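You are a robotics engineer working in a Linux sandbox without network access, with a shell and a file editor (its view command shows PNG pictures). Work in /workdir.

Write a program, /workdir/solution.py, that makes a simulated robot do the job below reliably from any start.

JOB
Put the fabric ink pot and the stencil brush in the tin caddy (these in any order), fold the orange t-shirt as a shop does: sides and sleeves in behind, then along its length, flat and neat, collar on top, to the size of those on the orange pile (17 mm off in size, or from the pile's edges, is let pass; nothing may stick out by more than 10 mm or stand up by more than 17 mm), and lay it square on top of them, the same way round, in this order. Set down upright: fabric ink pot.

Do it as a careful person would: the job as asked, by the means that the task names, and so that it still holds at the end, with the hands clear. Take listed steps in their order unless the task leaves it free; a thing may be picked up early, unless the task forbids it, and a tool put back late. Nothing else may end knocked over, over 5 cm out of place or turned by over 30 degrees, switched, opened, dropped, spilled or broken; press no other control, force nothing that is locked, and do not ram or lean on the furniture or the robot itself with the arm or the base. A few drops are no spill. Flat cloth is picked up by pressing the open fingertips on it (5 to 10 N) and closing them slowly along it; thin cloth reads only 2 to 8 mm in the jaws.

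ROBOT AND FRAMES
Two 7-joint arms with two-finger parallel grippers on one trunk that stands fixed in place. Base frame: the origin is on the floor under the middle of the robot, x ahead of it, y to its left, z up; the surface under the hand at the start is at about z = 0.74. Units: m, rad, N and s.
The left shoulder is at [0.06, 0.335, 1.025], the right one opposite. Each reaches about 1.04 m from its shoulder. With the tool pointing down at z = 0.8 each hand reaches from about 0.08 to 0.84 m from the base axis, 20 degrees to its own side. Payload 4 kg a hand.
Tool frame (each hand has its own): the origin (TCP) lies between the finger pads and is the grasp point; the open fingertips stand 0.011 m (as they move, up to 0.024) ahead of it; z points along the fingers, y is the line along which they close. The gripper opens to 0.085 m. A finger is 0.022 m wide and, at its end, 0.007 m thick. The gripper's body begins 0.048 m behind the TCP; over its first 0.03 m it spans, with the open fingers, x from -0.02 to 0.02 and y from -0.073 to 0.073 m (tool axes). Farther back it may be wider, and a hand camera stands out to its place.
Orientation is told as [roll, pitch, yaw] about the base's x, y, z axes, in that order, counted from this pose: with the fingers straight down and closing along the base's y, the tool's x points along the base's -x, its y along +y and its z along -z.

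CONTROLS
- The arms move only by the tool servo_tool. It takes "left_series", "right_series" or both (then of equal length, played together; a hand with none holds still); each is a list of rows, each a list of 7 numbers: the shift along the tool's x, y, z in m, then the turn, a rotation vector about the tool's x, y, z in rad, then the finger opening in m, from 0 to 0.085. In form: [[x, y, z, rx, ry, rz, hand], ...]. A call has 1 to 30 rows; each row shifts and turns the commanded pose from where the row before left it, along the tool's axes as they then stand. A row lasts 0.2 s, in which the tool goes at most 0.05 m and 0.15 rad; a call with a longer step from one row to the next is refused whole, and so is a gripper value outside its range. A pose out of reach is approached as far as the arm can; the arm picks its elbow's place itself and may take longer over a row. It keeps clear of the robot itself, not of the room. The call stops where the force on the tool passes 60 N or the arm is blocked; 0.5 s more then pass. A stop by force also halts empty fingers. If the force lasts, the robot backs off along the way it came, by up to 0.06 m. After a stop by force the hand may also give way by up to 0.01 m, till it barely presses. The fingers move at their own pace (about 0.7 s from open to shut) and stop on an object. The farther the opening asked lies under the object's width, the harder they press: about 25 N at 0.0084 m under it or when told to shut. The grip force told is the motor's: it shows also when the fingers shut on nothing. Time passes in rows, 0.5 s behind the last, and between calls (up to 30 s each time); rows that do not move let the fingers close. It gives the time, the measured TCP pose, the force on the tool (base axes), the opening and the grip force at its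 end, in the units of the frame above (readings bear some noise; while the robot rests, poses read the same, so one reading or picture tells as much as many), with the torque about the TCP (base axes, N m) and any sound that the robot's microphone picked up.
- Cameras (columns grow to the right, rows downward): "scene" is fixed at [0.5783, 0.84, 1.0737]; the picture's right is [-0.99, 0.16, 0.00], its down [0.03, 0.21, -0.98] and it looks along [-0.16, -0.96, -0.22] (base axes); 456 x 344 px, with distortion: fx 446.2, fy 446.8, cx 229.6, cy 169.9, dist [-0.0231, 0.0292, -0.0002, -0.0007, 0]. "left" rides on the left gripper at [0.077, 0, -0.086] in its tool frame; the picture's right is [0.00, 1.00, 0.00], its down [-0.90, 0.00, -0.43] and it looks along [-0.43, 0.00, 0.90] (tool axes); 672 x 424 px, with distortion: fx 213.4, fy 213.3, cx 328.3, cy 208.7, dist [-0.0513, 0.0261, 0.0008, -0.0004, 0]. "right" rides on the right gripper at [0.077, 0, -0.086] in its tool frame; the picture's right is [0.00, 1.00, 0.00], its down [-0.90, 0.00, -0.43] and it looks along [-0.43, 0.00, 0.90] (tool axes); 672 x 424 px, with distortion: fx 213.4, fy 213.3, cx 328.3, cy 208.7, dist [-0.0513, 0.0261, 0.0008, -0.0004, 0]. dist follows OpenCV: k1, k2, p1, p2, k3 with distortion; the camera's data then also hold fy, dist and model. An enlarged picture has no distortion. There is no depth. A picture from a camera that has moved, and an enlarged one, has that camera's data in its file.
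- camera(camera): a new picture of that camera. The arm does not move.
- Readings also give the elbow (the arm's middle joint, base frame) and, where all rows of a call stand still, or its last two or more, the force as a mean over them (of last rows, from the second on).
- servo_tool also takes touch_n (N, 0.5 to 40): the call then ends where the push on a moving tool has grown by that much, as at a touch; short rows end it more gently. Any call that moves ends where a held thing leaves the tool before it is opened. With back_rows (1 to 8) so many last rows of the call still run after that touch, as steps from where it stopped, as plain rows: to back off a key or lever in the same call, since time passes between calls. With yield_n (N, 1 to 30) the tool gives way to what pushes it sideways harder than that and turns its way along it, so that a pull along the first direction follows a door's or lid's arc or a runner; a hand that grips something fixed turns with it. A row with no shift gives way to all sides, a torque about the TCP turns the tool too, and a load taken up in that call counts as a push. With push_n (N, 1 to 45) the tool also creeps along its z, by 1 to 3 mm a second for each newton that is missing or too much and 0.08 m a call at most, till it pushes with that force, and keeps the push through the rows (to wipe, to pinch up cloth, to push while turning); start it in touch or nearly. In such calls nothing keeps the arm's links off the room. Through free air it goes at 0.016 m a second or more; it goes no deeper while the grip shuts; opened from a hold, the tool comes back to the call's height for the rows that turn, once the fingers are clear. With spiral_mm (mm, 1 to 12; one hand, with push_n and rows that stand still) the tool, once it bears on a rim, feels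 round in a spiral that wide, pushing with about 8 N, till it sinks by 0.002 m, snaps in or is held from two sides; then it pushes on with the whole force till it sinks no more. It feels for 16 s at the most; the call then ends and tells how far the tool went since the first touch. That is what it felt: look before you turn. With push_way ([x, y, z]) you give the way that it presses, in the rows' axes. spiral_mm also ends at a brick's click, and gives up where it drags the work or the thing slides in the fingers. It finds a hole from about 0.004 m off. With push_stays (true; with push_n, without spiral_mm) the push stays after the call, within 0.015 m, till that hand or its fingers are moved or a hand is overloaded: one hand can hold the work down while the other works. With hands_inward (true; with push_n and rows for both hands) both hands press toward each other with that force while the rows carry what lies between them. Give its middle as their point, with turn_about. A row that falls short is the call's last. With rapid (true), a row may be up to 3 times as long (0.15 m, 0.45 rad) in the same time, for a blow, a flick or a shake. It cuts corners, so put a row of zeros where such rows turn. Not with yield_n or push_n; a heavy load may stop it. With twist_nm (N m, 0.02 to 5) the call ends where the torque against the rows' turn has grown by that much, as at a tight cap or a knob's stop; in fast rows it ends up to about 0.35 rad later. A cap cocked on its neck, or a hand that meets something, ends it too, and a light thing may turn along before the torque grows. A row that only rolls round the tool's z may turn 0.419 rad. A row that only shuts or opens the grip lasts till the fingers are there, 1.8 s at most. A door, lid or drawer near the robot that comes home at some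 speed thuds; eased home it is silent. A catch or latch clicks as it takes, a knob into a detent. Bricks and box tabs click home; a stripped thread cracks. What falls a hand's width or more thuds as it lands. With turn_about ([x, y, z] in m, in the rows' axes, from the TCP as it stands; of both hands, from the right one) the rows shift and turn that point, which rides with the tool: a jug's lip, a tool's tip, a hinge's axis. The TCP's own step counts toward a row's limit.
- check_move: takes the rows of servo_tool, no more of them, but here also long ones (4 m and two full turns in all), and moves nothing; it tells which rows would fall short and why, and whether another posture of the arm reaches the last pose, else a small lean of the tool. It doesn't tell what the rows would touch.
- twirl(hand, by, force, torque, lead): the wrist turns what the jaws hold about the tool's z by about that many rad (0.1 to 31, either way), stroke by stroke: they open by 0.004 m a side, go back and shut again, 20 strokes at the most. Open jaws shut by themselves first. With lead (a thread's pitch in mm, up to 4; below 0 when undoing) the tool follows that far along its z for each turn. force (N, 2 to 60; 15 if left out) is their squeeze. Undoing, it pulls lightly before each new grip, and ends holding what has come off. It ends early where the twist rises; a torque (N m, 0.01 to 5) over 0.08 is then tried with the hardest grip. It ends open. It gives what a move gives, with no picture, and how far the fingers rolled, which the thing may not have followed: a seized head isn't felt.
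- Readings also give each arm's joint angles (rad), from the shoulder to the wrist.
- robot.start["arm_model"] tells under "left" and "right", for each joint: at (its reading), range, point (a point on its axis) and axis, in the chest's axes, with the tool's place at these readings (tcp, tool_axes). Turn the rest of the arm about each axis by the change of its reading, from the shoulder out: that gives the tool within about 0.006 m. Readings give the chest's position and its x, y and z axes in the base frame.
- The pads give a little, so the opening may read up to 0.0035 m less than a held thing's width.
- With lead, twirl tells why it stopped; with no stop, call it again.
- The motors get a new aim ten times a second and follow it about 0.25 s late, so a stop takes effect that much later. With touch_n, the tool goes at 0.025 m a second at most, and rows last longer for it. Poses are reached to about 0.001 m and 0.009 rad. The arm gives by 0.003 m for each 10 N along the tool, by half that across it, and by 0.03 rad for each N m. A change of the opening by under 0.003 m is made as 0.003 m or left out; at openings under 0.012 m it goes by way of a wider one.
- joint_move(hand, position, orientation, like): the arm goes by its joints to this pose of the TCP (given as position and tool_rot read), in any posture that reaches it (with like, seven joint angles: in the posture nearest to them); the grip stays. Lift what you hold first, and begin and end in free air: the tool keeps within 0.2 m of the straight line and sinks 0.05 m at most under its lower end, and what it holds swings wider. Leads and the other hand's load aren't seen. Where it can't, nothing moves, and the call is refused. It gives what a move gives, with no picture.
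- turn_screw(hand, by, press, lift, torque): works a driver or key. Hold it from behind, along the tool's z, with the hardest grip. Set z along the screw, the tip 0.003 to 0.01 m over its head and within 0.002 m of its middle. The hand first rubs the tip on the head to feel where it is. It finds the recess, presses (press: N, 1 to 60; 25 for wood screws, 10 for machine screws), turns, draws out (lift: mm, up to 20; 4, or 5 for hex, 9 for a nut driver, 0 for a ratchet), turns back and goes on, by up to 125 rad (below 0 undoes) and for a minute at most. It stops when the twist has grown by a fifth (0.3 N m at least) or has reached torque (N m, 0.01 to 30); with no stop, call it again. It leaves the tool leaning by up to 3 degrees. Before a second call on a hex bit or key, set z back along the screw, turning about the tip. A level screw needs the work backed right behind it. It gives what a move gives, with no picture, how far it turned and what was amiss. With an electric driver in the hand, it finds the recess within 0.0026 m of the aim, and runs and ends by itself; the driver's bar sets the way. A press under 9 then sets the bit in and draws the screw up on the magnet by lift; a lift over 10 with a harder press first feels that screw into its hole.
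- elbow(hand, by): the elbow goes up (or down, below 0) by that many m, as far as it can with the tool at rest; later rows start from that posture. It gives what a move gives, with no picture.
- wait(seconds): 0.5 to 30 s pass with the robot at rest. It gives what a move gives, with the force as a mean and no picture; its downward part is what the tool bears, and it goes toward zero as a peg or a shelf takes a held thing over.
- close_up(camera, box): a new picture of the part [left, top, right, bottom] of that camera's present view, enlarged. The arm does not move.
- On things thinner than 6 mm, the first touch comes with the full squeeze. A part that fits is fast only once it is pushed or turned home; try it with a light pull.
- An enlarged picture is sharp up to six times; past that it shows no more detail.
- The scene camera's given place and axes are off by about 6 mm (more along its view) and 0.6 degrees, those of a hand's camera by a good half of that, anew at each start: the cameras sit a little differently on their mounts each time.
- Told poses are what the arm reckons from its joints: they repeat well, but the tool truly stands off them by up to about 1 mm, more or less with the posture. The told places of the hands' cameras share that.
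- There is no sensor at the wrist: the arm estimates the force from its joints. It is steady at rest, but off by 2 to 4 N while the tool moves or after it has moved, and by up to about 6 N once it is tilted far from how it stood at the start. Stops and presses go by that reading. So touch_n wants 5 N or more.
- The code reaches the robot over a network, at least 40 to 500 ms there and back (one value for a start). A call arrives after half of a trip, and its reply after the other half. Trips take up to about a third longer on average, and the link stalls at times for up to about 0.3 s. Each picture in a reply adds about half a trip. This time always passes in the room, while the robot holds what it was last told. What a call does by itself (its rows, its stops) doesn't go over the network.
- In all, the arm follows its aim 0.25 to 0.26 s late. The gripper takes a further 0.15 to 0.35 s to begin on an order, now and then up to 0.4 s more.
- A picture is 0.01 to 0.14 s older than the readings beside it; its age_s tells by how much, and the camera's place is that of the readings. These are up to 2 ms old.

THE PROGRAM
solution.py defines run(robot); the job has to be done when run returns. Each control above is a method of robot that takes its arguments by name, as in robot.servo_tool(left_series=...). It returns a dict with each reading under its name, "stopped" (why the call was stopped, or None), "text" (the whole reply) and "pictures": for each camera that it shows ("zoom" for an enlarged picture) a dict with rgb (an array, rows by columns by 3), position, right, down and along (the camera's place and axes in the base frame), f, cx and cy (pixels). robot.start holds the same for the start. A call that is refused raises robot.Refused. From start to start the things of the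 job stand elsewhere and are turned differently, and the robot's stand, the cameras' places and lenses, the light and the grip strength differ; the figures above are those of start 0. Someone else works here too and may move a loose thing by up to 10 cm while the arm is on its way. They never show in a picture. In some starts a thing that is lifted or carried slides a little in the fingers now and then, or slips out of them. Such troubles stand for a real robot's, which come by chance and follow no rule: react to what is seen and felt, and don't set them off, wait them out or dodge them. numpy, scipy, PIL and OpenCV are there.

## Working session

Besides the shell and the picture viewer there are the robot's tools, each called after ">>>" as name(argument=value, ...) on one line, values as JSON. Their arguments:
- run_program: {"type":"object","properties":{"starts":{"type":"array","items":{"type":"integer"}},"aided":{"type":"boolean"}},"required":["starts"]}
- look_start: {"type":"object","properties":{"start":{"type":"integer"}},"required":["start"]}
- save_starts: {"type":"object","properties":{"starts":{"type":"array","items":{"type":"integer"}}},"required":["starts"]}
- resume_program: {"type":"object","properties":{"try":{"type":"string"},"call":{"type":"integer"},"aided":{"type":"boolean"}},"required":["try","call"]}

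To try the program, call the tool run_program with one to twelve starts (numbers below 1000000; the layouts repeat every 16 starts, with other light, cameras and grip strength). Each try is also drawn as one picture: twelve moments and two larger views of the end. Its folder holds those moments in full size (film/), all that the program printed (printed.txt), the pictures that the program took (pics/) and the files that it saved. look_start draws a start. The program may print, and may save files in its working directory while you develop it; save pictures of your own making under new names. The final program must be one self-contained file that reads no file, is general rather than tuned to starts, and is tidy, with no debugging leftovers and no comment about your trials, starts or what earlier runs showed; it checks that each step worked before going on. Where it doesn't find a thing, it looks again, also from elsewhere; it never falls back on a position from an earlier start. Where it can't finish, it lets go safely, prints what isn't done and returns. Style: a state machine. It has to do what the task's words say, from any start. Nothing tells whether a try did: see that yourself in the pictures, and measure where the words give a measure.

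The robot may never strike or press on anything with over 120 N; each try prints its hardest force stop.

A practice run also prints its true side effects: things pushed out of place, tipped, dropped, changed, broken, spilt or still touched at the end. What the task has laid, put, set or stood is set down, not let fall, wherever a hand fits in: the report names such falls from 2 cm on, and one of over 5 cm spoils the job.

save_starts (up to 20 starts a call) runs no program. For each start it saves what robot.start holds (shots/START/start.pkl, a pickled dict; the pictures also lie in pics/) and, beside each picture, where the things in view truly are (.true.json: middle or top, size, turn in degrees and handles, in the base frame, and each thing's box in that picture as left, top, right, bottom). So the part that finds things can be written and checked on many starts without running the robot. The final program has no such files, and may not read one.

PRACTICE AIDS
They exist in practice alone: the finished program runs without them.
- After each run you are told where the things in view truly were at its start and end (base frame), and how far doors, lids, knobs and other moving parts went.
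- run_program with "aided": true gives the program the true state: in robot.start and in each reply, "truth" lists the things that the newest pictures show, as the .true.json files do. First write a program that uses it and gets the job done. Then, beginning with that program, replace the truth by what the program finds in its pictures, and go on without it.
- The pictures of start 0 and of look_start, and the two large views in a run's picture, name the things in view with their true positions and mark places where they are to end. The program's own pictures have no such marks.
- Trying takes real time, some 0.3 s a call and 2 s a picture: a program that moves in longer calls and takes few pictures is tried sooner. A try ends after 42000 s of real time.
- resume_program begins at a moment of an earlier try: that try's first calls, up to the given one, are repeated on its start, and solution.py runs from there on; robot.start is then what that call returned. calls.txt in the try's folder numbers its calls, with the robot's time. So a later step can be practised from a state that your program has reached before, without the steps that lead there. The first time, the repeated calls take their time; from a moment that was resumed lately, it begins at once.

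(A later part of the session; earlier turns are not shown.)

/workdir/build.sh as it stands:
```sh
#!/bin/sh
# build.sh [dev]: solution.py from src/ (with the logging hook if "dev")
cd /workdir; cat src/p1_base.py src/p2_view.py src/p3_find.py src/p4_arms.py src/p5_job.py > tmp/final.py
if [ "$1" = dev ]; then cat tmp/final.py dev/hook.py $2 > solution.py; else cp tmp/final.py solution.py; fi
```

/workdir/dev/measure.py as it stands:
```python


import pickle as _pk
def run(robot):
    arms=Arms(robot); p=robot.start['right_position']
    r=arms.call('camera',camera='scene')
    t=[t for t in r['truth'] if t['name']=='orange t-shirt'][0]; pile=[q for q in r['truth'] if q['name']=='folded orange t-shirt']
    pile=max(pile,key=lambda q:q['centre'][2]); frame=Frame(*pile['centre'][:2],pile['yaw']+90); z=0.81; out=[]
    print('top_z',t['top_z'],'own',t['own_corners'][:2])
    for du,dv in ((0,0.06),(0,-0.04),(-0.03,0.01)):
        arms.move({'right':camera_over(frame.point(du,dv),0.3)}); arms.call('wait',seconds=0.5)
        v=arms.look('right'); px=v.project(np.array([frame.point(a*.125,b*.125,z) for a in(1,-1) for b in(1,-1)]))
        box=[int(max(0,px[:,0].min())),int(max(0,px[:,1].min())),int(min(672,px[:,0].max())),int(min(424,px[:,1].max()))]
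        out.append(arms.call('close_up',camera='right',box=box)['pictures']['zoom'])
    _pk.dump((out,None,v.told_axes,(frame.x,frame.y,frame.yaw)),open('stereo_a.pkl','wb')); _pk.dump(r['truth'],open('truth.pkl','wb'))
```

```bash
cd /workdir; cat src/p5_job.py
```

```text
# ---------------------------------------------------------------- the job

OUTLOOKS = (                     # where the two cameras look to take in the whole table
    {"left": (0.655, 0.22), "right": (0.655, -0.17)},
    {"left": (0.62, 0.32), "right": (0.70, -0.1)},
    {"left": (0.70, 0.14), "right": (0.62, -0.26)},
)
RESTS = {"left": Aim(np.array([0.53, 0.48, TABLE_Z + 0.3]), hand_axes(), OPEN),
         "right": Aim(np.array([0.6, -0.37, TABLE_Z + 0.38]), hand_axes(), OPEN)}

TRIES_PER_THING = 8
LOW_CARRY = 0.02                 # how high things are carried over the table
HIGH_CARRY = 0.051               # and over the caddy's rim
PILE_NAP = 0.006                 # a folded shirt bears this much above the level of its print
PILE_EDGE_DROP = 0.01            # and its rounded edges lie this much lower than it bears

SIDE_PINCH = 0.04                # jaw opening that gathers the shirt's front and back
SIDE_PINCH_READS = 0.0033        # what the jaws read at least when they have both
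MIDDLE_PINCH = 0.068             # the same for these and the folded-in sides under them
MIDDLE_PINCH_READS = 0.0048
WIDER = (0.0, 0.006, 0.012)      # added to these openings, try by try
CLOSING = 0.008                  # by how much the jaws close in a row; faster, the lower layers stay behind
HEM_INSET = 0.025                # from the hem to the one pinch of a side fold
COLLAR_INSET = 0.04              # from the collar's tips to the other
BEND_TAKES = 0.025               # of the shirt's length, where it is folded across
FIRST_FOLD = (0.003, -0.015)     # beyond half the pile's width, at the hem and at the collar
STRIP = (0.001, -0.028)          # the same for the whole width: the shoulders roll out while it hangs
RUN_UPS = (0.455, 0.43, 0.405, 0.38)          # from the pile's middle to that of the strip: the first within reach
BRISK = {"step": 0.045, "turn": 0.148}        # rows nearly as long as the robot takes them
LET_PASS = 0.017                 # off the pile's size or its edges
PILE_RIM = 0.004                 # the pile's rounded edges lie this much beyond what is seen of them

# Stances of the hands across the strip: place from its middle line, lean to the left, and turn.
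# The left hand leans more, so that its camera clears the right hand.
PINCHING = np.array([(0.049, 28, 0), (-0.05, -6, 0)])
LAYING = np.array([(0.049, 43, 0), (-0.05, 9, 0)])           # clear of what stands right of the pile
HANGING = np.array([(0.039, 45.6, 12), (-0.04, 5, -12)])     # cups the cloth, so that its sides stay shut
PATTING = np.array([(0.072, 42, 0), (-0.073, 20, 0)])


class Grip(NamedTuple):
    """How a hand takes a pot or brush; it leans about the line along which its jaws close."""
    hand: str
    turn: float
    lean: float

    def aim(self, thing, back=0.0, lift=0.0, opening=None):
        axes = hand_axes(self.turn, self.lean)
        point = thing.point(thing.kind.hold)
        if not thing.upright:
            point = tips_at(np.r_[point[:2], TABLE_Z + 0.003], axes).position
        return {self.hand: Aim(point + lift * UP - back * axes[:, 2], axes, opening)}

    def carried(self, thing, place):
        """The grip and the thing, once the thing is at a frame's place and the hand turned as the frame."""
        frame = replace(place, yaw=thing.frame.yaw + place.yaw - self.turn)
        return self._replace(turn=place.yaw), replace(thing, frame=frame)


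def side_hold(frame, half, u, v, z, turn, tilt=0.0, leans=(0.0, 0.0), opening=None, **more):
    """Both hands on a line along the shirt, `half` from its middle, the left at the collar's end."""
    yaw = frame.yaw + turn
    centre, along = frame.point(u, v, TABLE_Z + z), half * heading(yaw)
    return {"left": tips_at(centre + along, hand_axes(yaw, leans[0], tilt, flipped=True), opening),
            "right": tips_at(centre - along, hand_axes(yaw, leans[1], tilt), opening), **more}


def middle_hold(frame, z, tilt, stance, opening=None, **more):
    """Both hands in a stance on a line across the shirt (the frame's v)."""
    across = about("z", frame.yaw - 90) @ about("x", tilt)
    return {**{hand: tips_at(frame.point(v=v, z=z), across @ hand_axes(turn, lean), opening)
               for hand, (v, lean, turn) in zip(HANDS, stance)}, **more}


def partly(stance, share):
    """The stance that lies a share of the way from LAYING to another."""
    return LAYING + share * (stance - LAYING)


class Job:
    """Each state is a method that does one step, checks it and returns the next state."""

    def __init__(self, robot):
        self.arms = Arms(robot)
        self.to_fetch = [POT, BRUSH]
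        self.to_do = ["fold the t-shirt", "lay it square on the pile"]
        self.tries = self.more_lean = 0
        self.shirt_at = self.shirt = self.pile = self.caddy = None
        self.thing = self.grip = self.floor = self.sag = None
        self.laid_at = self.fold_line = self.crease = self.target = None

    def run(self):
        state = self.survey
        while state:
            try:
                state = state()
            except Trouble as trouble:
                state = self.recover(state, trouble)
        left = [f"put the {kind.name} in the caddy" for kind in self.to_fetch] + self.to_do
        print("Not done: " + "; ".join(left) + "." if left else "The job is done.")

    def recover(self, state, trouble):
        """Lets go safely. A pot or brush is then looked for anew; other trouble ends the job."""
        print(f"{state.__name__}: {trouble}")
        try:
            self.let_go()
        except Trouble as further:
            print(f"let_go: {further}")
            return None
        return self.locate if self.pile and self.to_fetch and self.tries < TRIES_PER_THING else None

    def let_go(self):
        """Lowers what is held until it is borne, opens, and lifts the hands that are low."""
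        arms = self.arms
        arms.call("wait", seconds=1.0)
        holding = [hand for hand in HANDS if arms.holds(hand)]
        if holding:
            drop = min(arms.aim(hand).position[2] for hand in holding) - TABLE_Z - TIP_AHEAD
            arms.feel({hand: Aim(arms.aim(hand).position - drop * UP) for hand in holding}, force=7)
        low = [hand for hand in HANDS if arms.aim(hand).position[2] < TABLE_Z + 0.14]
        if low or holding:
            self.open_and_withdraw(set(low + holding))

    def open_and_withdraw(self, hands):
        arms = self.arms
        arms.move({hand: Aim(opening=min(OPEN, max(arms.asked[hand], arms.width(hand) + 0.012))) for hand in hands})
        arms.move({hand: Aim(arms.aim(hand).position - 0.11 * arms.aim(hand).axes[:, 2]) for hand in hands}, step=0.025)

    # -- looking

    def outlook(self, places):
        for hand in sorted(HANDS, key=lambda hand: self.arms.aim(hand).position[2]):
            self.arms.swing(hand, camera_over(places[hand], 0.53, lean=12))
        return [self.arms.look(hand) for hand in HANDS]

    def cloth_from_above(self, point, z=CLOTH_Z, **camera):
        """The outline of the cloth at a point; if it is not all seen, it is looked at from elsewhere."""
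        for shift in (0.0, 0.025, -0.025):
            self.arms.move({"right": camera_over(point[:2] + [shift, -abs(shift)], **camera)})
            outline = self.arms.look("right").cloth_at(point, z)
            if outline is not None:
                return outline
        raise Trouble("the cloth is not wholly in view")

    def measure_pile(self, point, top):
        self.pile = measure_stack(self.cloth_from_above(point, top - PILE_EDGE_DROP, height=0.38), 0.0, top)

    def survey(self):
        """Finds the shirt, the pile and the caddy, and trues the cameras on the shirt."""
        arms = self.arms
        for places in OUTLOOKS:
            views = self.outlook(places)
            patches = [convex(outline) for outline, _ in views[1].cloth_outlines(CLOTH_Z) if area(outline) > 0.015]
            self.caddy = find_caddy(views[1], Frame(*places["right"]), 0.35)
            if len(patches) >= 2 and self.caddy:
                break
        else:
            raise Trouble("the t-shirt, the pile and the caddy are not all found")
        self.shirt_at, pile_at = ((patch.min(0) + patch.max(0)) / 2 for patch in patches[:2])

        arms.swing("left", RESTS["left"])
        arms.move({"right": camera_over(self.shirt_at - [0.1, 0.05], 0.34, turn=-80)})
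        views.append(arms.look("right"))
        arms.move(*({"right": camera_over(self.shirt_at - [0.08, 0], 0.34, turn)} for turn in (0, 90)))
        views.append(arms.look("right"))
        arms.mounts, disagreement = fit_mounts(views, patches[0])
        if disagreement > 0.0015:
            raise Trouble("the cameras' pictures do not agree")

        arms.swing("right", camera_over(pile_at + [0, 0.16], 0.38))
        aside = arms.look("right")
        arms.move({"right": camera_over(pile_at, 0.38)})
        self.measure_pile(pile_at, height_of_cloth(arms.look("right"), aside, patches[1]) + PILE_NAP)
        return self.locate

    # -- the pot and the brush

    def in_caddy(self, thing):
        return self.caddy.distance(thing.point()) < -CADDY_WALL - 0.008 and (thing.upright or thing.kind is not POT)

    def locate(self):
        kind = self.to_fetch[0]
        self.tries += 1
        for places in OUTLOOKS:
            self.thing = find_thing(kind, self.outlook(places), self.shirt_at, 0.55)
            if self.thing:
                return self.next_thing if self.in_caddy(self.thing) else self.approach
        raise Trouble(f"the {kind.name} is not found")

    def choose_grip(self):
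        """The right hand, which reaches the caddy, if it reaches the thing too; else the left."""
        thing = self.thing
        if thing.kind is POT and not thing.upright:
            raise Trouble("the pot lies on its side")
        for hand in reversed(HANDS):
            facing = azimuth(thing.point() - self.arms.shoulder(hand))
            if not thing.upright:
                choices = [(wrap(thing.frame.yaw - facing, 180) + facing, 15)]
            elif self.pile.distance(thing.point()) < 0.1:
                choices = [(self.pile.frame.yaw + 90, 15)]
            else:
                choices = [(facing, lean) for lean in (15, 30, 40)]
            for grip in (Grip(hand, *choice) for choice in choices):
                if all(self.arms.reaches(hand, grip.aim(thing, back, lift)[hand]) for back, lift in ((0.14, 0), (0, 0.03))):
                    return grip
        raise Trouble(f"the {thing.kind.name} is out of reach")

    def approach(self):
        """Comes near in two steps and looks at each, as the thing may have been moved."""
        arms, kind = self.arms, self.thing.kind
        for _ in range(4):
            self.grip = self.choose_grip()
            idle = next(hand for hand in HANDS if hand != self.grip.hand)
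            arms.swing(idle, RESTS[idle], elbow_out=-5)
            arms.swing(self.grip.hand, self.grip.aim(self.thing, 0.14)[self.grip.hand], -20 if idle == "left" else 0)
            for back in (0.12, 0.06):
                arms.move(self.grip.aim(self.thing, back, opening=2 * kind.radius + 0.027))
                seen = find_thing(kind, [arms.look(self.grip.hand)], self.thing.point(), 0.13, self.thing.upright)
                if seen is None:
                    raise Trouble(f"the {kind.name} is not where it was")
                shift = np.linalg.norm(seen.point(kind.hold) - self.thing.point(kind.hold))
                turn = 0.0 if seen.upright else wrap(seen.frame.yaw - self.thing.frame.yaw, 180)
                self.thing, self.grip = seen, self.grip._replace(turn=self.grip.turn + turn)
                if shift > 0.02 or abs(turn) > 20:
                    break
            else:
                return self.take
            arms.move({self.grip.hand: Aim(arms.aim(self.grip.hand).position + (0.14 - back) * UP)})
        raise Trouble(f"the {kind.name} does not stay in one place")

    def take(self):
        arms, hand, kind = self.arms, self.grip.hand, self.thing.kind
        arms.move(self.grip.aim(self.thing, back=0.055))
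        if arms.feel(self.grip.aim(self.thing), force=10) > 0.008:
            raise Trouble(f"something is in the way at the {kind.name}")
        arms.move(self.grip.aim(self.thing), jaws(2 * kind.radius - 0.012, [hand], rows=3))
        if abs(arms.width(hand) - 2 * kind.radius) > 0.007:
            raise Trouble(f"the jaws have not closed on the {kind.name}")
        self.sag = 0.0
        return self.carry_to_caddy if hand == "right" else self.carry_across

    def carry(self, place, *lifts):
        """Takes the thing straight to a place, low unless the pile or the caddy is in the way."""
        way = np.linspace(self.thing.point(), place.point(), 20)
        room = min(panel.distance(point) for panel in (self.pile, self.caddy) for point in way)
        lift = LOW_CARRY if room > self.thing.kind.radius + 0.008 else HIGH_CARRY
        start = self.grip.aim(self.thing, lift=lift + self.sag)
        self.grip, self.thing = self.grip.carried(self.thing, place)
        self.arms.move(start, *(self.grip.aim(self.thing, lift=height + self.sag) for height in (lift, *lifts)), step=0.03)
        if not self.arms.holds(self.grip.hand):
            raise Trouble(f"the {self.thing.kind.name} has slipped from the hand")

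    def carry_across(self):
        """Brings the thing to the bare table beside the pile, where the right hand reaches it."""
        self.carry(self.pile.frame.moved(-0.02, self.pile.width / 2 + 0.049, turn=-25))
        self.floor = TABLE_Z
        return self.set_down

    def carry_to_caddy(self):
        """Looks at the caddy and the held thing from beside it; what has slid far is set down and taken anew."""
        beside = self.pile.frame.local(self.caddy.frame.point())[0] - 0.055, self.pile.width / 2 + 0.06
        self.carry(self.pile.frame.moved(*beside), HIGH_CARRY)
        view = self.arms.look("right")
        self.caddy = find_caddy(view, self.caddy.frame, 0.11) or self.caddy
        if self.thing.upright:
            held = replace(self.thing, frame=replace(self.thing.frame, yaw=self.grip.turn), floor=TABLE_Z + HIGH_CARRY)
            self.sag = max(0.0, sag_of(held, view) - 0.004)
            if self.sag > 0.011:
                return self.carry_across
        if self.thing.kind is POT:
            place = self.caddy.frame.moved(0.018, -0.034)
        elif self.thing.upright:
            place = self.caddy.frame.moved(0.022, 0.036)
        else:
            place = self.caddy.frame.moved(0.0, 0.031, turn=38)
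        self.carry(place)
        self.floor = CADDY_FLOOR_Z
        return self.set_down

    def set_down(self):
        """Lowers the thing until it is borne and lets go of it; not if it is borne too high up."""
        below = self.grip.aim(self.thing, lift=self.floor - TABLE_Z - 0.005)
        if all(self.arms.feel(below, force) > 0.018 + self.sag for force in (6, 9)):
            if self.floor == TABLE_Z:
                raise Trouble("something is in the way on the table")
            return self.carry_across
        self.open_and_withdraw([self.grip.hand])
        return self.check_caddy if self.floor > TABLE_Z else self.locate

    def check_caddy(self):
        self.arms.move({"right": camera_over(self.caddy.frame.point(), 0.3)})
        view = self.arms.look("right")
        seen = find_thing(self.thing.kind, [view], self.thing.point(), 0.04, self.thing.upright)
        return self.next_thing if seen and self.in_caddy(seen) else self.locate

    def next_thing(self):
        self.to_fetch.pop(0)
        self.tries = 0
        return self.locate if self.to_fetch else self.pinch_first_side

    # -- the shirt

    def pinch(self, hold, height, opening, reads, force):
        """Presses the open fingertips on the cloth and shuts them, again where they catch too little.

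        `hold` gives the station of both hands for a height over the table.
        """
        arms, hands = self.arms, HANDS
        for wider in WIDER:
            def only(z, **more):
                return {**{hand: hold(z)[hand]._replace(opening=opening + wider) for hand in hands}, **more}

            arms.move(only(height + 0.04), only(height, step=0.02))
            arms.press(jaws(opening + wider, hands, rows=2), jaws(0.0, hands, rows=round(opening / CLOSING)), force=force)
            hands = [hand for hand in hands if arms.width(hand) < reads]
            if not hands or wider == WIDER[-1]:
                break
            arms.press(jaws(opening + wider, hands, rows=4), force=force)      # smooths out what was gathered
        if any(arms.width(hand) < 0.75 * reads for hand in hands):
            raise Trouble("the fingers do not catch all the layers of the cloth")

    def check_held(self):
        if not all(self.arms.holds(hand) for hand in HANDS):
            raise Trouble("the cloth has slipped from a hand")

    def side_hold(self, frame, *station, **more):
        return side_hold(frame, (self.shirt.length - HEM_INSET - COLLAR_INSET) / 2, *station, **more)

    def slant(self, offsets):
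        """The angle of a line with these offsets at the hem and at the collar."""
        return np.degrees((offsets[1] - offsets[0]) / self.shirt.length)

    def pinch_first_side(self):
        """Pinches the line of the left fold at the hem and at the shoulder."""
        arms = self.arms
        arms.swing("left", RESTS["left"])
        point, camera = self.shirt_at - [0, 0.06], {"height": 0.55, "lean": 15}
        arms.swing("right", camera_over(point, **camera))
        self.shirt = measure_shirt(self.cloth_from_above(point, **camera))
        if self.shirt is None or abs(wrap(self.shirt.frame.yaw - self.pile.frame.yaw)) > 30:
            raise Trouble("the t-shirt does not lie open with its collar away from the robot")
        self.fold_line = self.shirt.frame.moved((HEM_INSET - COLLAR_INSET) / 2, self.pile.width / 2 + np.mean(FIRST_FOLD),
                                                self.slant(FIRST_FOLD))

        def hold(z):
            return self.side_hold(self.fold_line, 0, 0, z, 0, leans=(25 + self.more_lean, 10 + self.more_lean))

        while self.more_lean < 10 and not arms.reaches("left", hold(0.11)["left"]):
            self.more_lean += 5
        arms.swing("right", RESTS["right"])
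        arms.swing("left", hold(0.11)["left"], elbow_out=30)
        arms.swing("right", hold(0.11)["right"], elbow_out=5)
        self.pinch(hold, 0.007, SIDE_PINCH, SIDE_PINCH_READS, force=8)
        return self.fold_first_side

    def fold_first_side(self):
        """Hangs the shirt from that line, turns it crosswise and lays it face up on its folded-in side."""
        hem = self.shirt.foot
        for run_up in RUN_UPS:
            aside = self.pile.frame.y + run_up - hem.y
            self.laid_at = hem.moved(0.105, aside, turn=90)
            if self.arms.reaches("right", middle_hold(self.laid_at.moved(-0.01), CLOTH_Z, 0, PINCHING)["right"]):
                break

        def hold(u, v, z, turn=90, tilt=-10, leans=(10, 0), **more):
            return self.side_hold(hem, u, v, z, turn, tilt, leans, **more)

        way_up = ((0.205, 0.036, 0.05, 0.14, 12, 0, (25, 10)), (0.195, 0.022, 0.15, 0.2, 28, -6, (22, 10)),
                  (0.185, 0.008, 0.3, 0.26, 45, -12, (20, 10)), (0.185, 0.005, 0.5, 0.31, 60, -21, (18, 8)),
                  (0.185, 0.003, 0.75, 0.36, 75, -30, (15, 5)))
        way_down = ((0.4, 0.335, -42), (0.26, 0.16, -36), (0.19, 0.1, -30), (0.11, 0.08, -23), (0.05, 0.05, -16),
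                    (0.02, 0.017, -10))
        rising = [hold(u, v + share * aside, z, turn, tilt, np.add(leans, self.more_lean))
                  for u, v, share, z, turn, tilt, leans in way_up]
        self.arms.move(*rising, hold(0.265, aside, 0.375, tilt=-40), hold(0.42, aside, 0.35, tilt=-42), step=0.03)
        self.check_held()
        self.arms.move(*(hold(u, aside, z, tilt=tilt) for u, z, tilt in way_down), step=0.028)
        self.arms.move(jaws(0.022), hold(0.01, aside, 0.07, step=0.02), hold(0.08, aside + 0.04, 0.2, tilt=0),
                       {"left": hold(0.08, aside + 0.17, 0.26, tilt=0, opening=OPEN)["left"]})
        return self.pinch_second_side

    def pinch_second_side(self):
        """Pinches the line that lies the pile's width beyond the first fold."""
        outline = self.cloth_from_above(self.laid_at.point(v=-0.06), height=0.47, lean=12)
        offset, slope = side_line(outline, self.laid_at, 1, (-0.18, 0.16))
        edge = self.laid_at.moved(v=offset, turn=np.degrees(slope))
        u, v = edge.local(outline).T
        hem = np.median(u[(u < -0.1) & (v < -0.02) & (v > -self.pile.width)])
        if not (abs(slope) < 0.1 and v.max() < 0.02 and abs(u.max() - hem - self.shirt.length) < 0.03):
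            raise Trouble("the first side is not folded in neatly")
        self.fold_line = edge.moved(hem + (self.shirt.length + HEM_INSET - COLLAR_INSET) / 2,
                                    0.001 - self.pile.width - np.mean(STRIP), -self.slant(STRIP))

        def hold(z):
            return self.side_hold(self.fold_line, 0, 0, z, 0)

        self.arms.move({"right": hold(0.2)["right"]}, hold(0.12))
        self.pinch(hold, 0.007, SIDE_PINCH, SIDE_PINCH_READS, force=8)
        return self.fold_second_side

    def fold_second_side(self):
        """Lifts that line until the side hangs free, and lays it back with the side drawn under."""
        def hold(v, z, tilt=0, u=0, **more):
            return self.side_hold(self.fold_line, u, v, z, 0, tilt, **more)

        self.arms.move(hold(0.05, 0.11), hold(0.13, 0.16), hold(0.18, 0.165), hold(0.165, 0.15),
                       hold(0.04, 0.045, 10), hold(0.005, 0.017, 12), step=0.023)
        self.check_held()
        self.arms.move(jaws(0.022), hold(-0.005, 0.07, 12, step=0.02), hold(0.09, 0.2, u=0.04),
                       {"left": hold(0.11, 0.26, u=0.17, opening=OPEN)["left"]})
        self.laid_at = self.fold_line.moved(v=self.pile.width / 2)
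        return self.check_pile

    def check_pile(self):
        """Looks at the pile again before the shirt goes onto it, as it may have been moved."""
        self.arms.swing("right", camera_over(self.pile.frame.point(), 0.38))
        self.measure_pile(self.pile.frame.point(), self.pile.top)
        return self.pinch_middle

    def pinch_middle(self):
        """Pinches all the layers of the strip on the line where it is to be folded across."""
        arms = self.arms
        strip = measure_strip(self.cloth_from_above(self.laid_at.point(), CLOTH_Z + 0.005, height=0.34), self.laid_at.yaw)
        if not (abs(strip.width - self.pile.width - np.mean(STRIP)) < 0.02 and abs(strip.length - self.shirt.length) < 0.03):
            raise Trouble("the sides are not folded in neatly")
        self.crease = strip.foot.moved(u=self.shirt.length - self.pile.length - BEND_TAKES)

        def hold(z):
            return middle_hold(self.crease, TABLE_Z + z, 0, PINCHING)

        left = arms.aim("left")
        arms.move({"left": Aim(axes=about("z", 90) @ left.axes), "right": Aim(self.crease.point(-0.18, -0.06, TABLE_Z + 0.22))})
        for hand, aside, elbow_out in (("left", 0.07, 25), ("right", -0.18, 15)):
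            aim = hold(0.14)[hand]
            arms.swing(hand, aim._replace(position=aim.position + aside * heading(self.crease.yaw)), elbow_out)
        arms.move(jaws(MIDDLE_PINCH, rows=4), hold(0.11))
        self.pinch(hold, 0.011, MIDDLE_PINCH, MIDDLE_PINCH_READS, force=10)
        return self.draw_onto_pile

    def draw_onto_pile(self):
        """Lifts the fold until the halves lie back to back, and draws them up over the pile's left edge."""
        crease, pile = self.crease, self.pile.frame
        way = ((crease.moved(-0.02), 0.066, 0, 1.0), (crease.moved(-0.08), 0.11, 0, 0.93),
               (crease.moved(-0.14, -0.003, 4), 0.12, 0, 0.64), (pile.moved(0.022, 0.19, 102), 0.12, -5, 0.43),
               (pile.moved(0.04, 0.11, 94), 0.125, -12, 0.27), (pile.moved(0.04, 0.04, 84), 0.14, -18, 0.15),
               (pile.moved(0.035, 0.0, 80), 0.155, -20, 0.07), (pile.moved(0.03, -0.024, 78), 0.168, -21, 0.0))
        self.arms.move(*(middle_hold(frame, TABLE_Z + z, tilt, partly(PINCHING, share)) for frame, z, tilt, share in way),
                       step=0.028)
        self.check_held()
        self.target = pile.moved(0.0185 - self.pile.length / 2, 0.0065, turn=0.5)
        return self.turn_onto_pile

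    def over_pile(self, u, height, tilt, stance=LAYING, **more):
        """Both hands at a height over the pile, `u` beyond the place where the fold is to lie."""
        return middle_hold(self.target.moved(u=u), self.pile.top + height, tilt, stance, **more)

    def turn_onto_pile(self):
        """Lifts the shirt just clear, turns its collar end away from the robot and lays it down.

        All is done in one go, as the sides creep open while the shirt hangs. It lands a little too far
        and is drawn back, which smooths its lower half.
        """
        pile, top = self.pile.frame, self.pile.top
        self.arms.move(middle_hold(pile.moved(0.045, 0.002, 62), top + 0.21, -10, partly(HANGING, 0.6), **BRISK),
                       middle_hold(pile.moved(0.1, 0.011, 30), top + 0.222, 10, HANGING, **BRISK),
                       self.over_pile(0.228, 0.218, 26, HANGING, **BRISK),
                       self.over_pile(0.183, 0.163, 24, partly(HANGING, 0.8)),
                       self.over_pile(0.039, 0.043, 17, partly(HANGING, 0.1)), self.over_pile(0.0, 0.02, 15), step=0.028)
        self.check_held()
        return self.release

    def release(self):
        """Lets go, and pats down the fold where it was pinched."""
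        def pat(height, **more):
            return self.over_pile(0.008, height, 10, PATTING, opening=0.02, **more)

        self.arms.move(jaws(0.03), self.over_pile(-0.023, 0.073, 15, step=0.02), pat(0.073), pat(0.023, step=0.02))
        self.arms.press(jaws(0.02, rows=2), force=10)
        self.arms.move(pat(0.08))
        self.to_do.remove("fold the t-shirt")
        return self.inspect

    def inspect(self):
        """With the hands clear, measures the folded shirt against the pile under it."""
        self.arms.move({"left": tips_at(self.pile.frame.point(-0.04, 0.45, TABLE_Z + 0.22), hand_axes(-90, 25), OPEN),
                        "right": camera_over(self.pile.frame.point(), 0.36, turn=-90)})
        outline = self.cloth_from_above(self.pile.frame.point(), self.pile.top + 0.012, height=0.41)
        beyond = max(self.pile.distance(point) for point in convex(outline))
        wider = np.ptp(self.pile.frame.local(outline)[:, 1]) - self.pile.width
        if max(beyond, wider) > LET_PASS + PILE_RIM:
            raise Trouble("the t-shirt stands out over the pile")
        self.to_do.remove("lay it square on the pile")
        return None


def run(robot):
    Job(robot).run()
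```

```bash
cd /workdir && cat dev/strips2.py; cat src/p1_base.py
```

```text
# strips2.py RUN:START ... (unaided runs): after fold 1, strip, and the square_up views
import sys,glob,re,cv2,numpy as np; sys.path.insert(0,'/workdir/dev')
from util import *
def find(d):
    F=[f for f in sorted(glob.glob(d+'/pics/*_right.png'))]; P=[json.load(open(f[:-4]+'.json'))['position'] for f in F]
    a=[f for f,p in zip(F,P) if abs(p[2]-1.21)<0.004]; b=[f for f,p in zip(F,P) if abs(p[2]-1.08)<0.004 and a and f>a[-1]]
    return (a[-1] if a else None),(b[-1] if b else None)
if __name__=='__main__':
  T=[]
  for a in sys.argv[1:]:
    r,s=a.split(':'); d=f'runs/{r}_start{s}'; oy=-0.05*(int(s)%16 in(5,10)); ox=0.05*(int(s)%16==13); col=[]
    for f,x1 in zip(find(d),(0.79,0.66)):
        if f: col.append(ortho(loadpic(f),0.748,0.40+ox,x1+ox,-0.165+oy,0.3449+oy,0.00125))
    if not col: continue
    im=np.vstack([c[:,:408] for c in col]).copy(); cv2.putText(im,a,(2,14),0,0.5,(0,0,255),1); T.append(im[:520])
  T=[np.pad(t,((0,520-t.shape[0]),(0,0),(0,0))) for t in T]; T+=[np.zeros_like(T[0])]*(-len(T)%4)
  save('tmp/m.png',np.vstack([np.hstack(T[i:i+4]) for i in range(0,len(T),4)]))
"""Put the ink pot and the stencil brush in the caddy, fold the t-shirt and lay it on the pile.

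The job is a state machine (class Job). All places come from the hand cameras.
Lengths are in metres. Angles are in degrees, except where the robot reads or is told them.
"""
from dataclasses import dataclass, replace
from typing import NamedTuple

import cv2
import numpy as np
from scipy.optimize import least_squares, minimize
from scipy.spatial import cKDTree
from scipy.spatial.transform import Rotation

HANDS = ("left", "right")
TABLE_Z = 0.74
CLOTH_Z = TABLE_Z + 0.005                    # top of the shirt as it lies open
OPEN = 0.085
TIP_AHEAD = 0.0225                           # fingertips ahead of the TCP, jaws nearly shut
FINGER_HALF_WIDTH = 0.011
CAMERA_IN_TOOL = np.array([0.077, 0.0, -0.086])
FINGERS_DOWN = np.diag([-1.0, 1.0, -1.0])    # tool axes at roll = pitch = yaw = 0
UP = np.array([0.0, 0.0, 1.0])


class Trouble(Exception):
    """A step did not work."""


# ---------------------------------------------------------------- geometry

def about(axis, angle):
    return Rotation.from_euler(axis, angle, degrees=True).as_matrix()


def heading(angle):
    return about("z", angle)[:, 0]


def azimuth(vector):
    return float(np.degrees(np.arctan2(vector[1], vector[0])))


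def wrap(angle, period=360.0):
    return (angle + period / 2) % period - period / 2


def hand_axes(turn=0.0, lean=0.0, tilt=0.0, flipped=False):
    """Tool axes with the fingers down and the camera on the side that `turn` points to.

    The hand leans back from that side by `lean` (about the line along which the jaws close) and
    sideways by `tilt`. `flipped` puts the camera on the side that the hand leans to.
    """
    spin = about("z", 0 if flipped else 180)
    return about("z", turn) @ about("x", tilt) @ about("y", -lean) @ spin @ FINGERS_DOWN


@dataclass(frozen=True)
class Frame:
    """A place and a direction on the table: u runs along the direction, v to the left of it."""
    x: float
    y: float
    yaw: float = 0.0

    def point(self, u=0.0, v=0.0, z=0.0):
        return np.array([self.x, self.y, z]) + about("z", self.yaw) @ [u, v, 0.0]

    def moved(self, u=0.0, v=0.0, turn=0.0):
        x, y, _ = self.point(u, v)
        return Frame(x, y, self.yaw + turn)

    def local(self, points):
        return (np.asarray(points)[..., :2] - [self.x, self.y]) @ about("z", self.yaw)[:2, :2]

    def grid(self, us, vs, z):
        """Points of the base frame for all pairs of u (rows) and v (columns)."""
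        axes = about("z", self.yaw)
        return self.point(z=z) + us[:, None, None] * axes[:, 0] + vs[None, :, None] * axes[:, 1]


def robust_line(s, t):
    """Offset and slope of the line t = offset + slope * s, with little regard for outliers."""
    fit = least_squares(lambda c: c[0] + c[1] * s - t, [np.median(t), 0.0], loss="soft_l1", f_scale=0.001)
    return fit.x
```

```bash
cd /workdir && python3 dev/strips2.py 054:734 054:729 047:714 054:732 054:735 054:727 054:731 054:725 2>/dev/null; cat src/p3_find.py | sed -n 1,400p | grep -n "def measure_strip" -A32
```

```text
70:def measure_strip(outline, yaw):
71-    """The shirt with both sides folded in, with u from the hem to the collar."""
72-    frame, width = midline(outline, yaw)
73-    u, v = frame.local(outline).T
74-    hem = np.median(u[(u < 0) & (np.abs(v) < 0.4 * width)])
75-    return Panel(frame.moved(u=(hem + u.max()) / 2), u.max() - hem, width)
76-
77-
78-def measure_stack(outline, yaw, top):
79-    """The box round a folded shirt, whose print may reach its edge; u runs about along `yaw`."""
80-    outline = convex(outline)
81-    frame, _ = midline(outline, yaw)
82-    seen = frame.local(outline)
83-    return Panel(frame.moved(*(seen.min(0) + seen.max(0)) / 2), *np.ptp(seen, axis=0), top)
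84-
85-
86-CADDY = Panel(Frame(0, 0), length=0.12, width=0.17, top=TABLE_Z + 0.03)
87-CADDY_FLOOR_Z = TABLE_Z + 0.003
88-CADDY_WALL = 0.007
89-
90-
91-def find_caddy(view, near, reach):
92-    """The grey rectangle of the caddy's size with wood around it, within `reach` of a frame."""
93-    step, border = 0.002, 0.014
94-    inside = np.ones((round(CADDY.length / step), round(CADDY.width / step)), np.float32)
95-    inside = np.pad(inside, round(border / step))
96-    ring = 1 - inside
97-    span = np.arange(-reach - 0.1, reach + 0.1, step)
98-
99-    def best_at(turn):
100-        frame = Frame(near.x, near.y, turn)
101-        points = frame.grid(span, span, CADDY.top)
102-        grey, wood, clear = (view.sample(mask, points) for mask in (view.masks["grey"], view.masks["warm"], view.clear))
```

View /workdir/tmp/m.png

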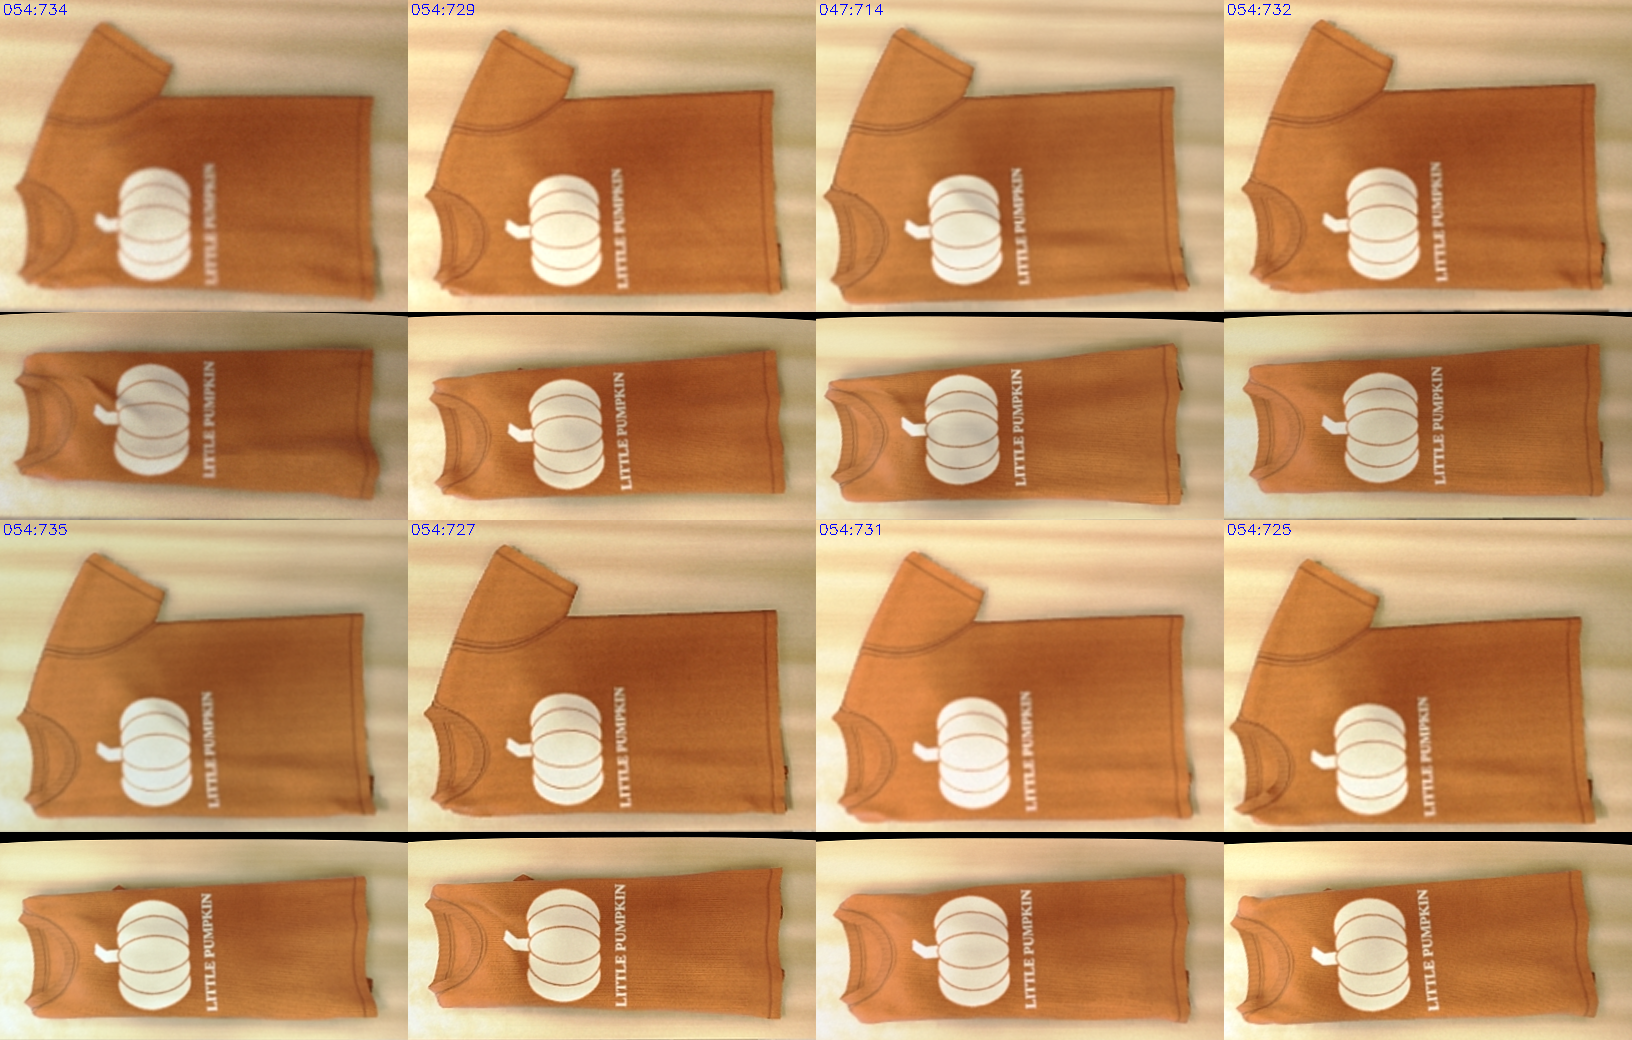

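```bash
cd /workdir && for s in 726 727 728 730 731 733 735; do echo $s $(tail -n 1 runs/054_start$s/calls.txt | cut -c1-40); done; cat tmp/final.py dev/measure.py > solution.py
```

```text
726 117 305.4 s camera
727 98 257.9 s camera
728 115 327.9 s camera
730 98 271.8 s camera
731 95 255.8 s camera
733 112 284.9 s camera
735 115 282.6 s camera
```

>>> resume_program(try="054_start726", call=117, aided=true)

```text
start 726: the program ran to its end; ended at 315 s after 13 calls; force stops 0; side effects: none; picture: runs/058_start726/film.png
truly, at the start (base frame, m): fabric ink pot middle [0.48, -0.205, 0.766], turned -82.0 degrees; tin caddy top [0.735, -0.365, 0.743], turned -90.0 degrees; stencil brush middle [0.587, 0.258, 0.787], turned -116.0 degrees; orange t-shirt middle [0.646, -0.005, 0.742], its own corners (two of the hem, then the upper outer ends) [[0.415, 0.162, 0.742], [0.415, -0.171, 0.742], [0.761, -0.257, 0.743], [0.761, 0.247, 0.743]], the middle of its top edge [0.849, -0.005, 0.742], 100% lying open; folded orange t-shirt middle [0.536, -0.36, 0.771], turned -89.0 degrees; folded orange t-shirt middle [0.535, -0.368, 0.75], turned -91.0 degrees; tin caddy middle [0.735, -0.365, 0.755], turned -90.0 degrees
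truly, at the end (base frame, m): fabric ink pot middle [0.756, -0.398, 0.77], turned -173.0 degrees; tin caddy top [0.735, -0.365, 0.743], turned -90.0 degrees; stencil brush middle [0.76, -0.328, 0.791], turned 79.0 degrees; orange t-shirt middle [0.528, -0.355, 0.795], its own corners (two of the hem, then the upper outer ends) [[0.627, -0.304, 0.786], [0.605, -0.402, 0.788], [0.593, -0.301, 0.802], [0.585, -0.4, 0.799]], the middle of its top edge [0.643, -0.349, 0.783], 28% lying open; folded orange t-shirt middle [0.536, -0.36, 0.771], turned -89.0 degrees; folded orange t-shirt middle [0.535, -0.368, 0.75], turned -91.0 degrees; tin caddy middle [0.735, -0.365, 0.755], turned -90.0 degrees
top_z 0.816 own [[0.627, -0.304, 0.786], [0.605, -0.402, 0.788]]
```

>>> resume_program(try="054_start728", call=115, aided=true)

```text
start 728: the program ran to its end; ended at 342 s after 13 calls; force stops 0; side effects: none; picture: runs/059_start728/film.png
truly, at the start (base frame, m): fabric ink pot middle [0.526, -0.217, 0.766], turned -81.0 degrees; tin caddy top [0.735, -0.365, 0.743], turned -90.0 degrees; stencil brush middle [0.608, 0.306, 0.752], turned 137.0 degrees; orange t-shirt middle [0.646, -0.005, 0.742], its own corners (two of the hem, then the upper outer ends) [[0.415, 0.162, 0.742], [0.415, -0.171, 0.742], [0.761, -0.257, 0.743], [0.761, 0.247, 0.743]], the middle of its top edge [0.849, -0.005, 0.742], 100% lying open; folded orange t-shirt middle [0.53, -0.359, 0.771], turned -90.0 degrees; folded orange t-shirt middle [0.529, -0.368, 0.75], turned -93.0 degrees; checked napkin middle [0.607, 0.469, 0.76], its own corners [[0.706, 0.527, 0.741], [0.652, 0.406, 0.741], [0.652, 0.416, 0.756], [0.493, 0.545, 0.741]], 28% lying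 open; tin caddy middle [0.735, -0.365, 0.755], turned -90.0 degrees
truly, at the end (base frame, m): fabric ink pot middle [0.761, -0.402, 0.77], turned -169.0 degrees; tin caddy top [0.735, -0.365, 0.743], turned -90.0 degrees; stencil brush middle [0.735, -0.331, 0.756], turned -53.0 degrees; orange t-shirt middle [0.519, -0.351, 0.796], its own corners (two of the hem, then the upper outer ends) [[0.611, -0.305, 0.786], [0.594, -0.406, 0.786], [0.586, -0.302, 0.804], [0.581, -0.395, 0.789]], the middle of its top edge [0.636, -0.35, 0.783], 27% lying open; folded orange t-shirt middle [0.53, -0.359, 0.771], turned -90.0 degrees; folded orange t-shirt middle [0.529, -0.368, 0.75], turned -93.0 degrees; tin caddy middle [0.735, -0.365, 0.755], turned -90.0 degrees; checked napkin middle [0.607, 0.469, 0.76], its own corners [[0.706, 0.527, 0.741], [0.652, 0.406, 0.741], [0.652, 0.416, 0.756], [0.493, 0.545, 0.741]], 28% lying open
top_z 0.816 own [[0.611, -0.305, 0.786], [0.594, -0.406, 0.786]]
```

>>> resume_program(try="054_start730", call=98, aided=true)

```text
start 730: the program ran to its end; ended at 284 s after 13 calls; force stops 0; side effects: none; picture: runs/060_start730/film.png
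truly, at the start (base frame, m): fabric ink pot middle [0.493, -0.269, 0.766], turned -91.0 degrees; tin caddy top [0.735, -0.415, 0.743], turned -90.0 degrees; stencil brush middle [0.478, 0.168, 0.787], turned -58.0 degrees; orange t-shirt middle [0.646, -0.055, 0.742], its own corners (two of the hem, then the upper outer ends) [[0.415, 0.112, 0.742], [0.415, -0.221, 0.742], [0.761, -0.307, 0.743], [0.761, 0.197, 0.743]], the middle of its top edge [0.849, -0.055, 0.742], 100% lying open; folded orange t-shirt middle [0.536, -0.41, 0.771], turned -89.0 degrees; folded orange t-shirt middle [0.535, -0.418, 0.75], turned -91.0 degrees; tin caddy middle [0.735, -0.415, 0.755], turned -90.0 degrees
truly, at the end (base frame, m): fabric ink pot middle [0.753, -0.448, 0.77], turned 178.0 degrees; tin caddy top [0.735, -0.415, 0.743], turned -90.0 degrees; stencil brush middle [0.759, -0.377, 0.791], turned -107.0 degrees; orange t-shirt middle [0.524, -0.403, 0.796], its own corners (two of the hem, then the upper outer ends) [[0.61, -0.376, 0.794], [0.598, -0.425, 0.788], [0.591, -0.354, 0.806], [0.582, -0.451, 0.798]], the middle of its top edge [0.643, -0.393, 0.783], 29% lying open; folded orange t-shirt middle [0.536, -0.41, 0.771], turned -89.0 degrees; folded orange t-shirt middle [0.535, -0.418, 0.75], turned -91.0 degrees; tin caddy middle [0.735, -0.415, 0.755], turned -90.0 degrees
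top_z 0.815 own [[0.61, -0.376, 0.794], [0.598, -0.425, 0.788]]
```

>>> resume_program(try="054_start727", call=98, aided=true)

```text
start 727: the program ran to its end; ended at 267 s after 13 calls; force stops 0; side effects: none; picture: runs/061_start727/film.png
truly, at the start (base frame, m): fabric ink pot middle [0.48, -0.207, 0.766], turned -101.0 degrees; tin caddy top [0.735, -0.365, 0.743], turned -90.0 degrees; stencil brush middle [0.573, 0.186, 0.787], turned -126.0 degrees; orange t-shirt middle [0.646, -0.005, 0.742], its own corners (two of the hem, then the upper outer ends) [[0.415, 0.162, 0.742], [0.415, -0.171, 0.742], [0.761, -0.257, 0.743], [0.761, 0.247, 0.743]], the middle of its top edge [0.849, -0.005, 0.742], 100% lying open; folded orange t-shirt middle [0.536, -0.36, 0.771], turned -89.0 degrees; folded orange t-shirt middle [0.535, -0.368, 0.75], turned -91.0 degrees; tin caddy middle [0.735, -0.365, 0.755], turned -90.0 degrees
truly, at the end (base frame, m): fabric ink pot middle [0.755, -0.398, 0.77], turned 169.0 degrees; tin caddy top [0.735, -0.365, 0.743], turned -90.0 degrees; stencil brush middle [0.759, -0.327, 0.791], turned -172.0 degrees; orange t-shirt middle [0.523, -0.358, 0.797], its own corners (two of the hem, then the upper outer ends) [[0.587, -0.338, 0.787], [0.602, -0.39, 0.793], [0.588, -0.301, 0.802], [0.564, -0.413, 0.8]], the middle of its top edge [0.641, -0.359, 0.783], 27% lying open; folded orange t-shirt middle [0.536, -0.36, 0.771], turned -89.0 degrees; folded orange t-shirt middle [0.535, -0.368, 0.75], turned -91.0 degrees; tin caddy middle [0.735, -0.365, 0.755], turned -90.0 degrees; checked napkin middle [0.607, 0.469, 0.76], its own corners [[0.706, 0.527, 0.741], [0.652, 0.406, 0.741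], [0.652, 0.416, 0.756], [0.493, 0.545, 0.741]], 28% lying open
top_z 0.819 own [[0.587, -0.338, 0.787], [0.602, -0.39, 0.793]]
```

>>> resume_program(try="054_start731", call=95, aided=true)

```text
start 731: the program ran to its end; ended at 266 s after 13 calls; force stops 0; side effects: none; picture: runs/062_start731/film.png
truly, at the start (base frame, m): fabric ink pot middle [0.54, -0.206, 0.766], turned -71.0 degrees; tin caddy top [0.735, -0.365, 0.743], turned -90.0 degrees; stencil brush middle [0.565, 0.238, 0.787], turned -105.0 degrees; orange t-shirt middle [0.646, -0.005, 0.742], its own corners (two of the hem, then the upper outer ends) [[0.415, 0.162, 0.742], [0.415, -0.171, 0.742], [0.761, -0.257, 0.743], [0.761, 0.247, 0.743]], the middle of its top edge [0.849, -0.005, 0.742], 100% lying open; folded orange t-shirt middle [0.536, -0.36, 0.771], turned -89.0 degrees; folded orange t-shirt middle [0.535, -0.368, 0.75], turned -91.0 degrees; tin caddy middle [0.735, -0.365, 0.755], turned -90.0 degrees; checked napkin middle [0.607, 0.469, 0.76], its own corners [[0.706, 0.527, 0.741], [0.652, 0.406, 0.741], [0.652, 0.416, 0.756], [0.493, 0.545, 0.741]], 28% lying open
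truly, at the end (base frame, m): fabric ink pot middle [0.756, -0.398, 0.77], turned -163.0 degrees; tin caddy top [0.735, -0.365, 0.743], turned -90.0 degrees; stencil brush middle [0.76, -0.328, 0.791], turned -154.0 degrees; orange t-shirt middle [0.526, -0.359, 0.795], its own corners (two of the hem, then the upper outer ends) [[0.611, -0.322, 0.787], [0.611, -0.421, 0.787], [0.595, -0.307, 0.804], [0.585, -0.392, 0.79]], the middle of its top edge [0.642, -0.364, 0.784], 29% lying open; folded orange t-shirt middle [0.536, -0.36, 0.771], turned -89.0 degrees; folded orange t-shirt middle [0.535, -0.368, 0.75], turned -91.0 degrees; tin caddy middle [0.735, -0.365, 0.755], turned -90.0 degrees
top_z 0.818 own [[0.611, -0.322, 0.787], [0.611, -0.421, 0.787]]
```

>>> resume_program(try="054_start733", call=112, aided=true)

```text
start 733: the program ran to its end; ended at 295 s after 13 calls; force stops 0; side effects: none; picture: runs/063_start733/film.png
truly, at the start (base frame, m): fabric ink pot middle [0.578, -0.208, 0.766], turned -85.0 degrees; tin caddy top [0.785, -0.365, 0.743], turned -90.0 degrees; stencil brush middle [0.535, 0.266, 0.752], turned -17.0 degrees; orange t-shirt middle [0.696, -0.005, 0.742], its own corners (two of the hem, then the upper outer ends) [[0.465, 0.162, 0.742], [0.465, -0.171, 0.742], [0.811, -0.257, 0.743], [0.811, 0.247, 0.743]], the middle of its top edge [0.899, -0.005, 0.742], 100% lying open; folded orange t-shirt middle [0.586, -0.36, 0.771], turned -89.0 degrees; folded orange t-shirt middle [0.585, -0.368, 0.75], turned -91.0 degrees; tin caddy middle [0.785, -0.365, 0.755], turned -90.0 degrees
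truly, at the end (base frame, m): fabric ink pot middle [0.804, -0.401, 0.77], turned 180.0 degrees; tin caddy top [0.785, -0.365, 0.743], turned -90.0 degrees; stencil brush middle [0.784, -0.329, 0.756], turned -52.0 degrees; orange t-shirt middle [0.576, -0.356, 0.795], its own corners (two of the hem, then the upper outer ends) [[0.65, -0.307, 0.786], [0.663, -0.4, 0.786], [0.649, -0.314, 0.802], [0.633, -0.399, 0.792]], the middle of its top edge [0.693, -0.356, 0.783], 29% lying open; folded orange t-shirt middle [0.586, -0.36, 0.771], turned -89.0 degrees; folded orange t-shirt middle [0.585, -0.368, 0.75], turned -91.0 degrees; tin caddy middle [0.785, -0.365, 0.755], turned -90.0 degrees
top_z 0.817 own [[0.65, -0.307, 0.786], [0.663, -0.4, 0.786]]
```

>>> resume_program(try="054_start735", call=115, aided=true)

```text
start 735: the program ran to its end; ended at 291 s after 13 calls; force stops 0; side effects: none; picture: runs/064_start735/film.png
truly, at the start (base frame, m): fabric ink pot middle [0.513, -0.206, 0.766], turned -102.0 degrees; tin caddy top [0.735, -0.365, 0.743], turned -90.0 degrees; stencil brush middle [0.615, 0.241, 0.752], turned -26.0 degrees; orange t-shirt middle [0.646, -0.005, 0.742], its own corners (two of the hem, then the upper outer ends) [[0.415, 0.162, 0.742], [0.415, -0.171, 0.742], [0.761, -0.257, 0.743], [0.761, 0.247, 0.743]], the middle of its top edge [0.849, -0.005, 0.742], 100% lying open; folded orange t-shirt middle [0.536, -0.36, 0.771], turned -89.0 degrees; folded orange t-shirt middle [0.535, -0.368, 0.75], turned -91.0 degrees; checked napkin middle [0.607, 0.469, 0.76], its own corners [[0.706, 0.527, 0.741], [0.652, 0.406, 0.741], [0.652, 0.416, 0.756], [0.493, 0.545, 0.741]], 28% lying open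; tin caddy middle [0.735, -0.365, 0.755], turned -90.0 degrees
truly, at the end (base frame, m): fabric ink pot middle [0.753, -0.403, 0.77], turned 163.0 degrees; tin caddy top [0.735, -0.365, 0.743], turned -90.0 degrees; stencil brush middle [0.736, -0.331, 0.756], turned -51.0 degrees; orange t-shirt middle [0.527, -0.359, 0.795], its own corners (two of the hem, then the upper outer ends) [[0.623, -0.309, 0.786], [0.608, -0.407, 0.785], [0.589, -0.311, 0.798], [0.577, -0.409, 0.793]], the middle of its top edge [0.644, -0.361, 0.783], 29% lying open; folded orange t-shirt middle [0.536, -0.36, 0.771], turned -89.0 degrees; folded orange t-shirt middle [0.535, -0.368, 0.75], turned -91.0 degrees; tin caddy middle [0.735, -0.365, 0.755], turned -90.0 degrees
top_z 0.815 own [[0.623, -0.309, 0.786], [0.608, -0.407, 0.785]]
```

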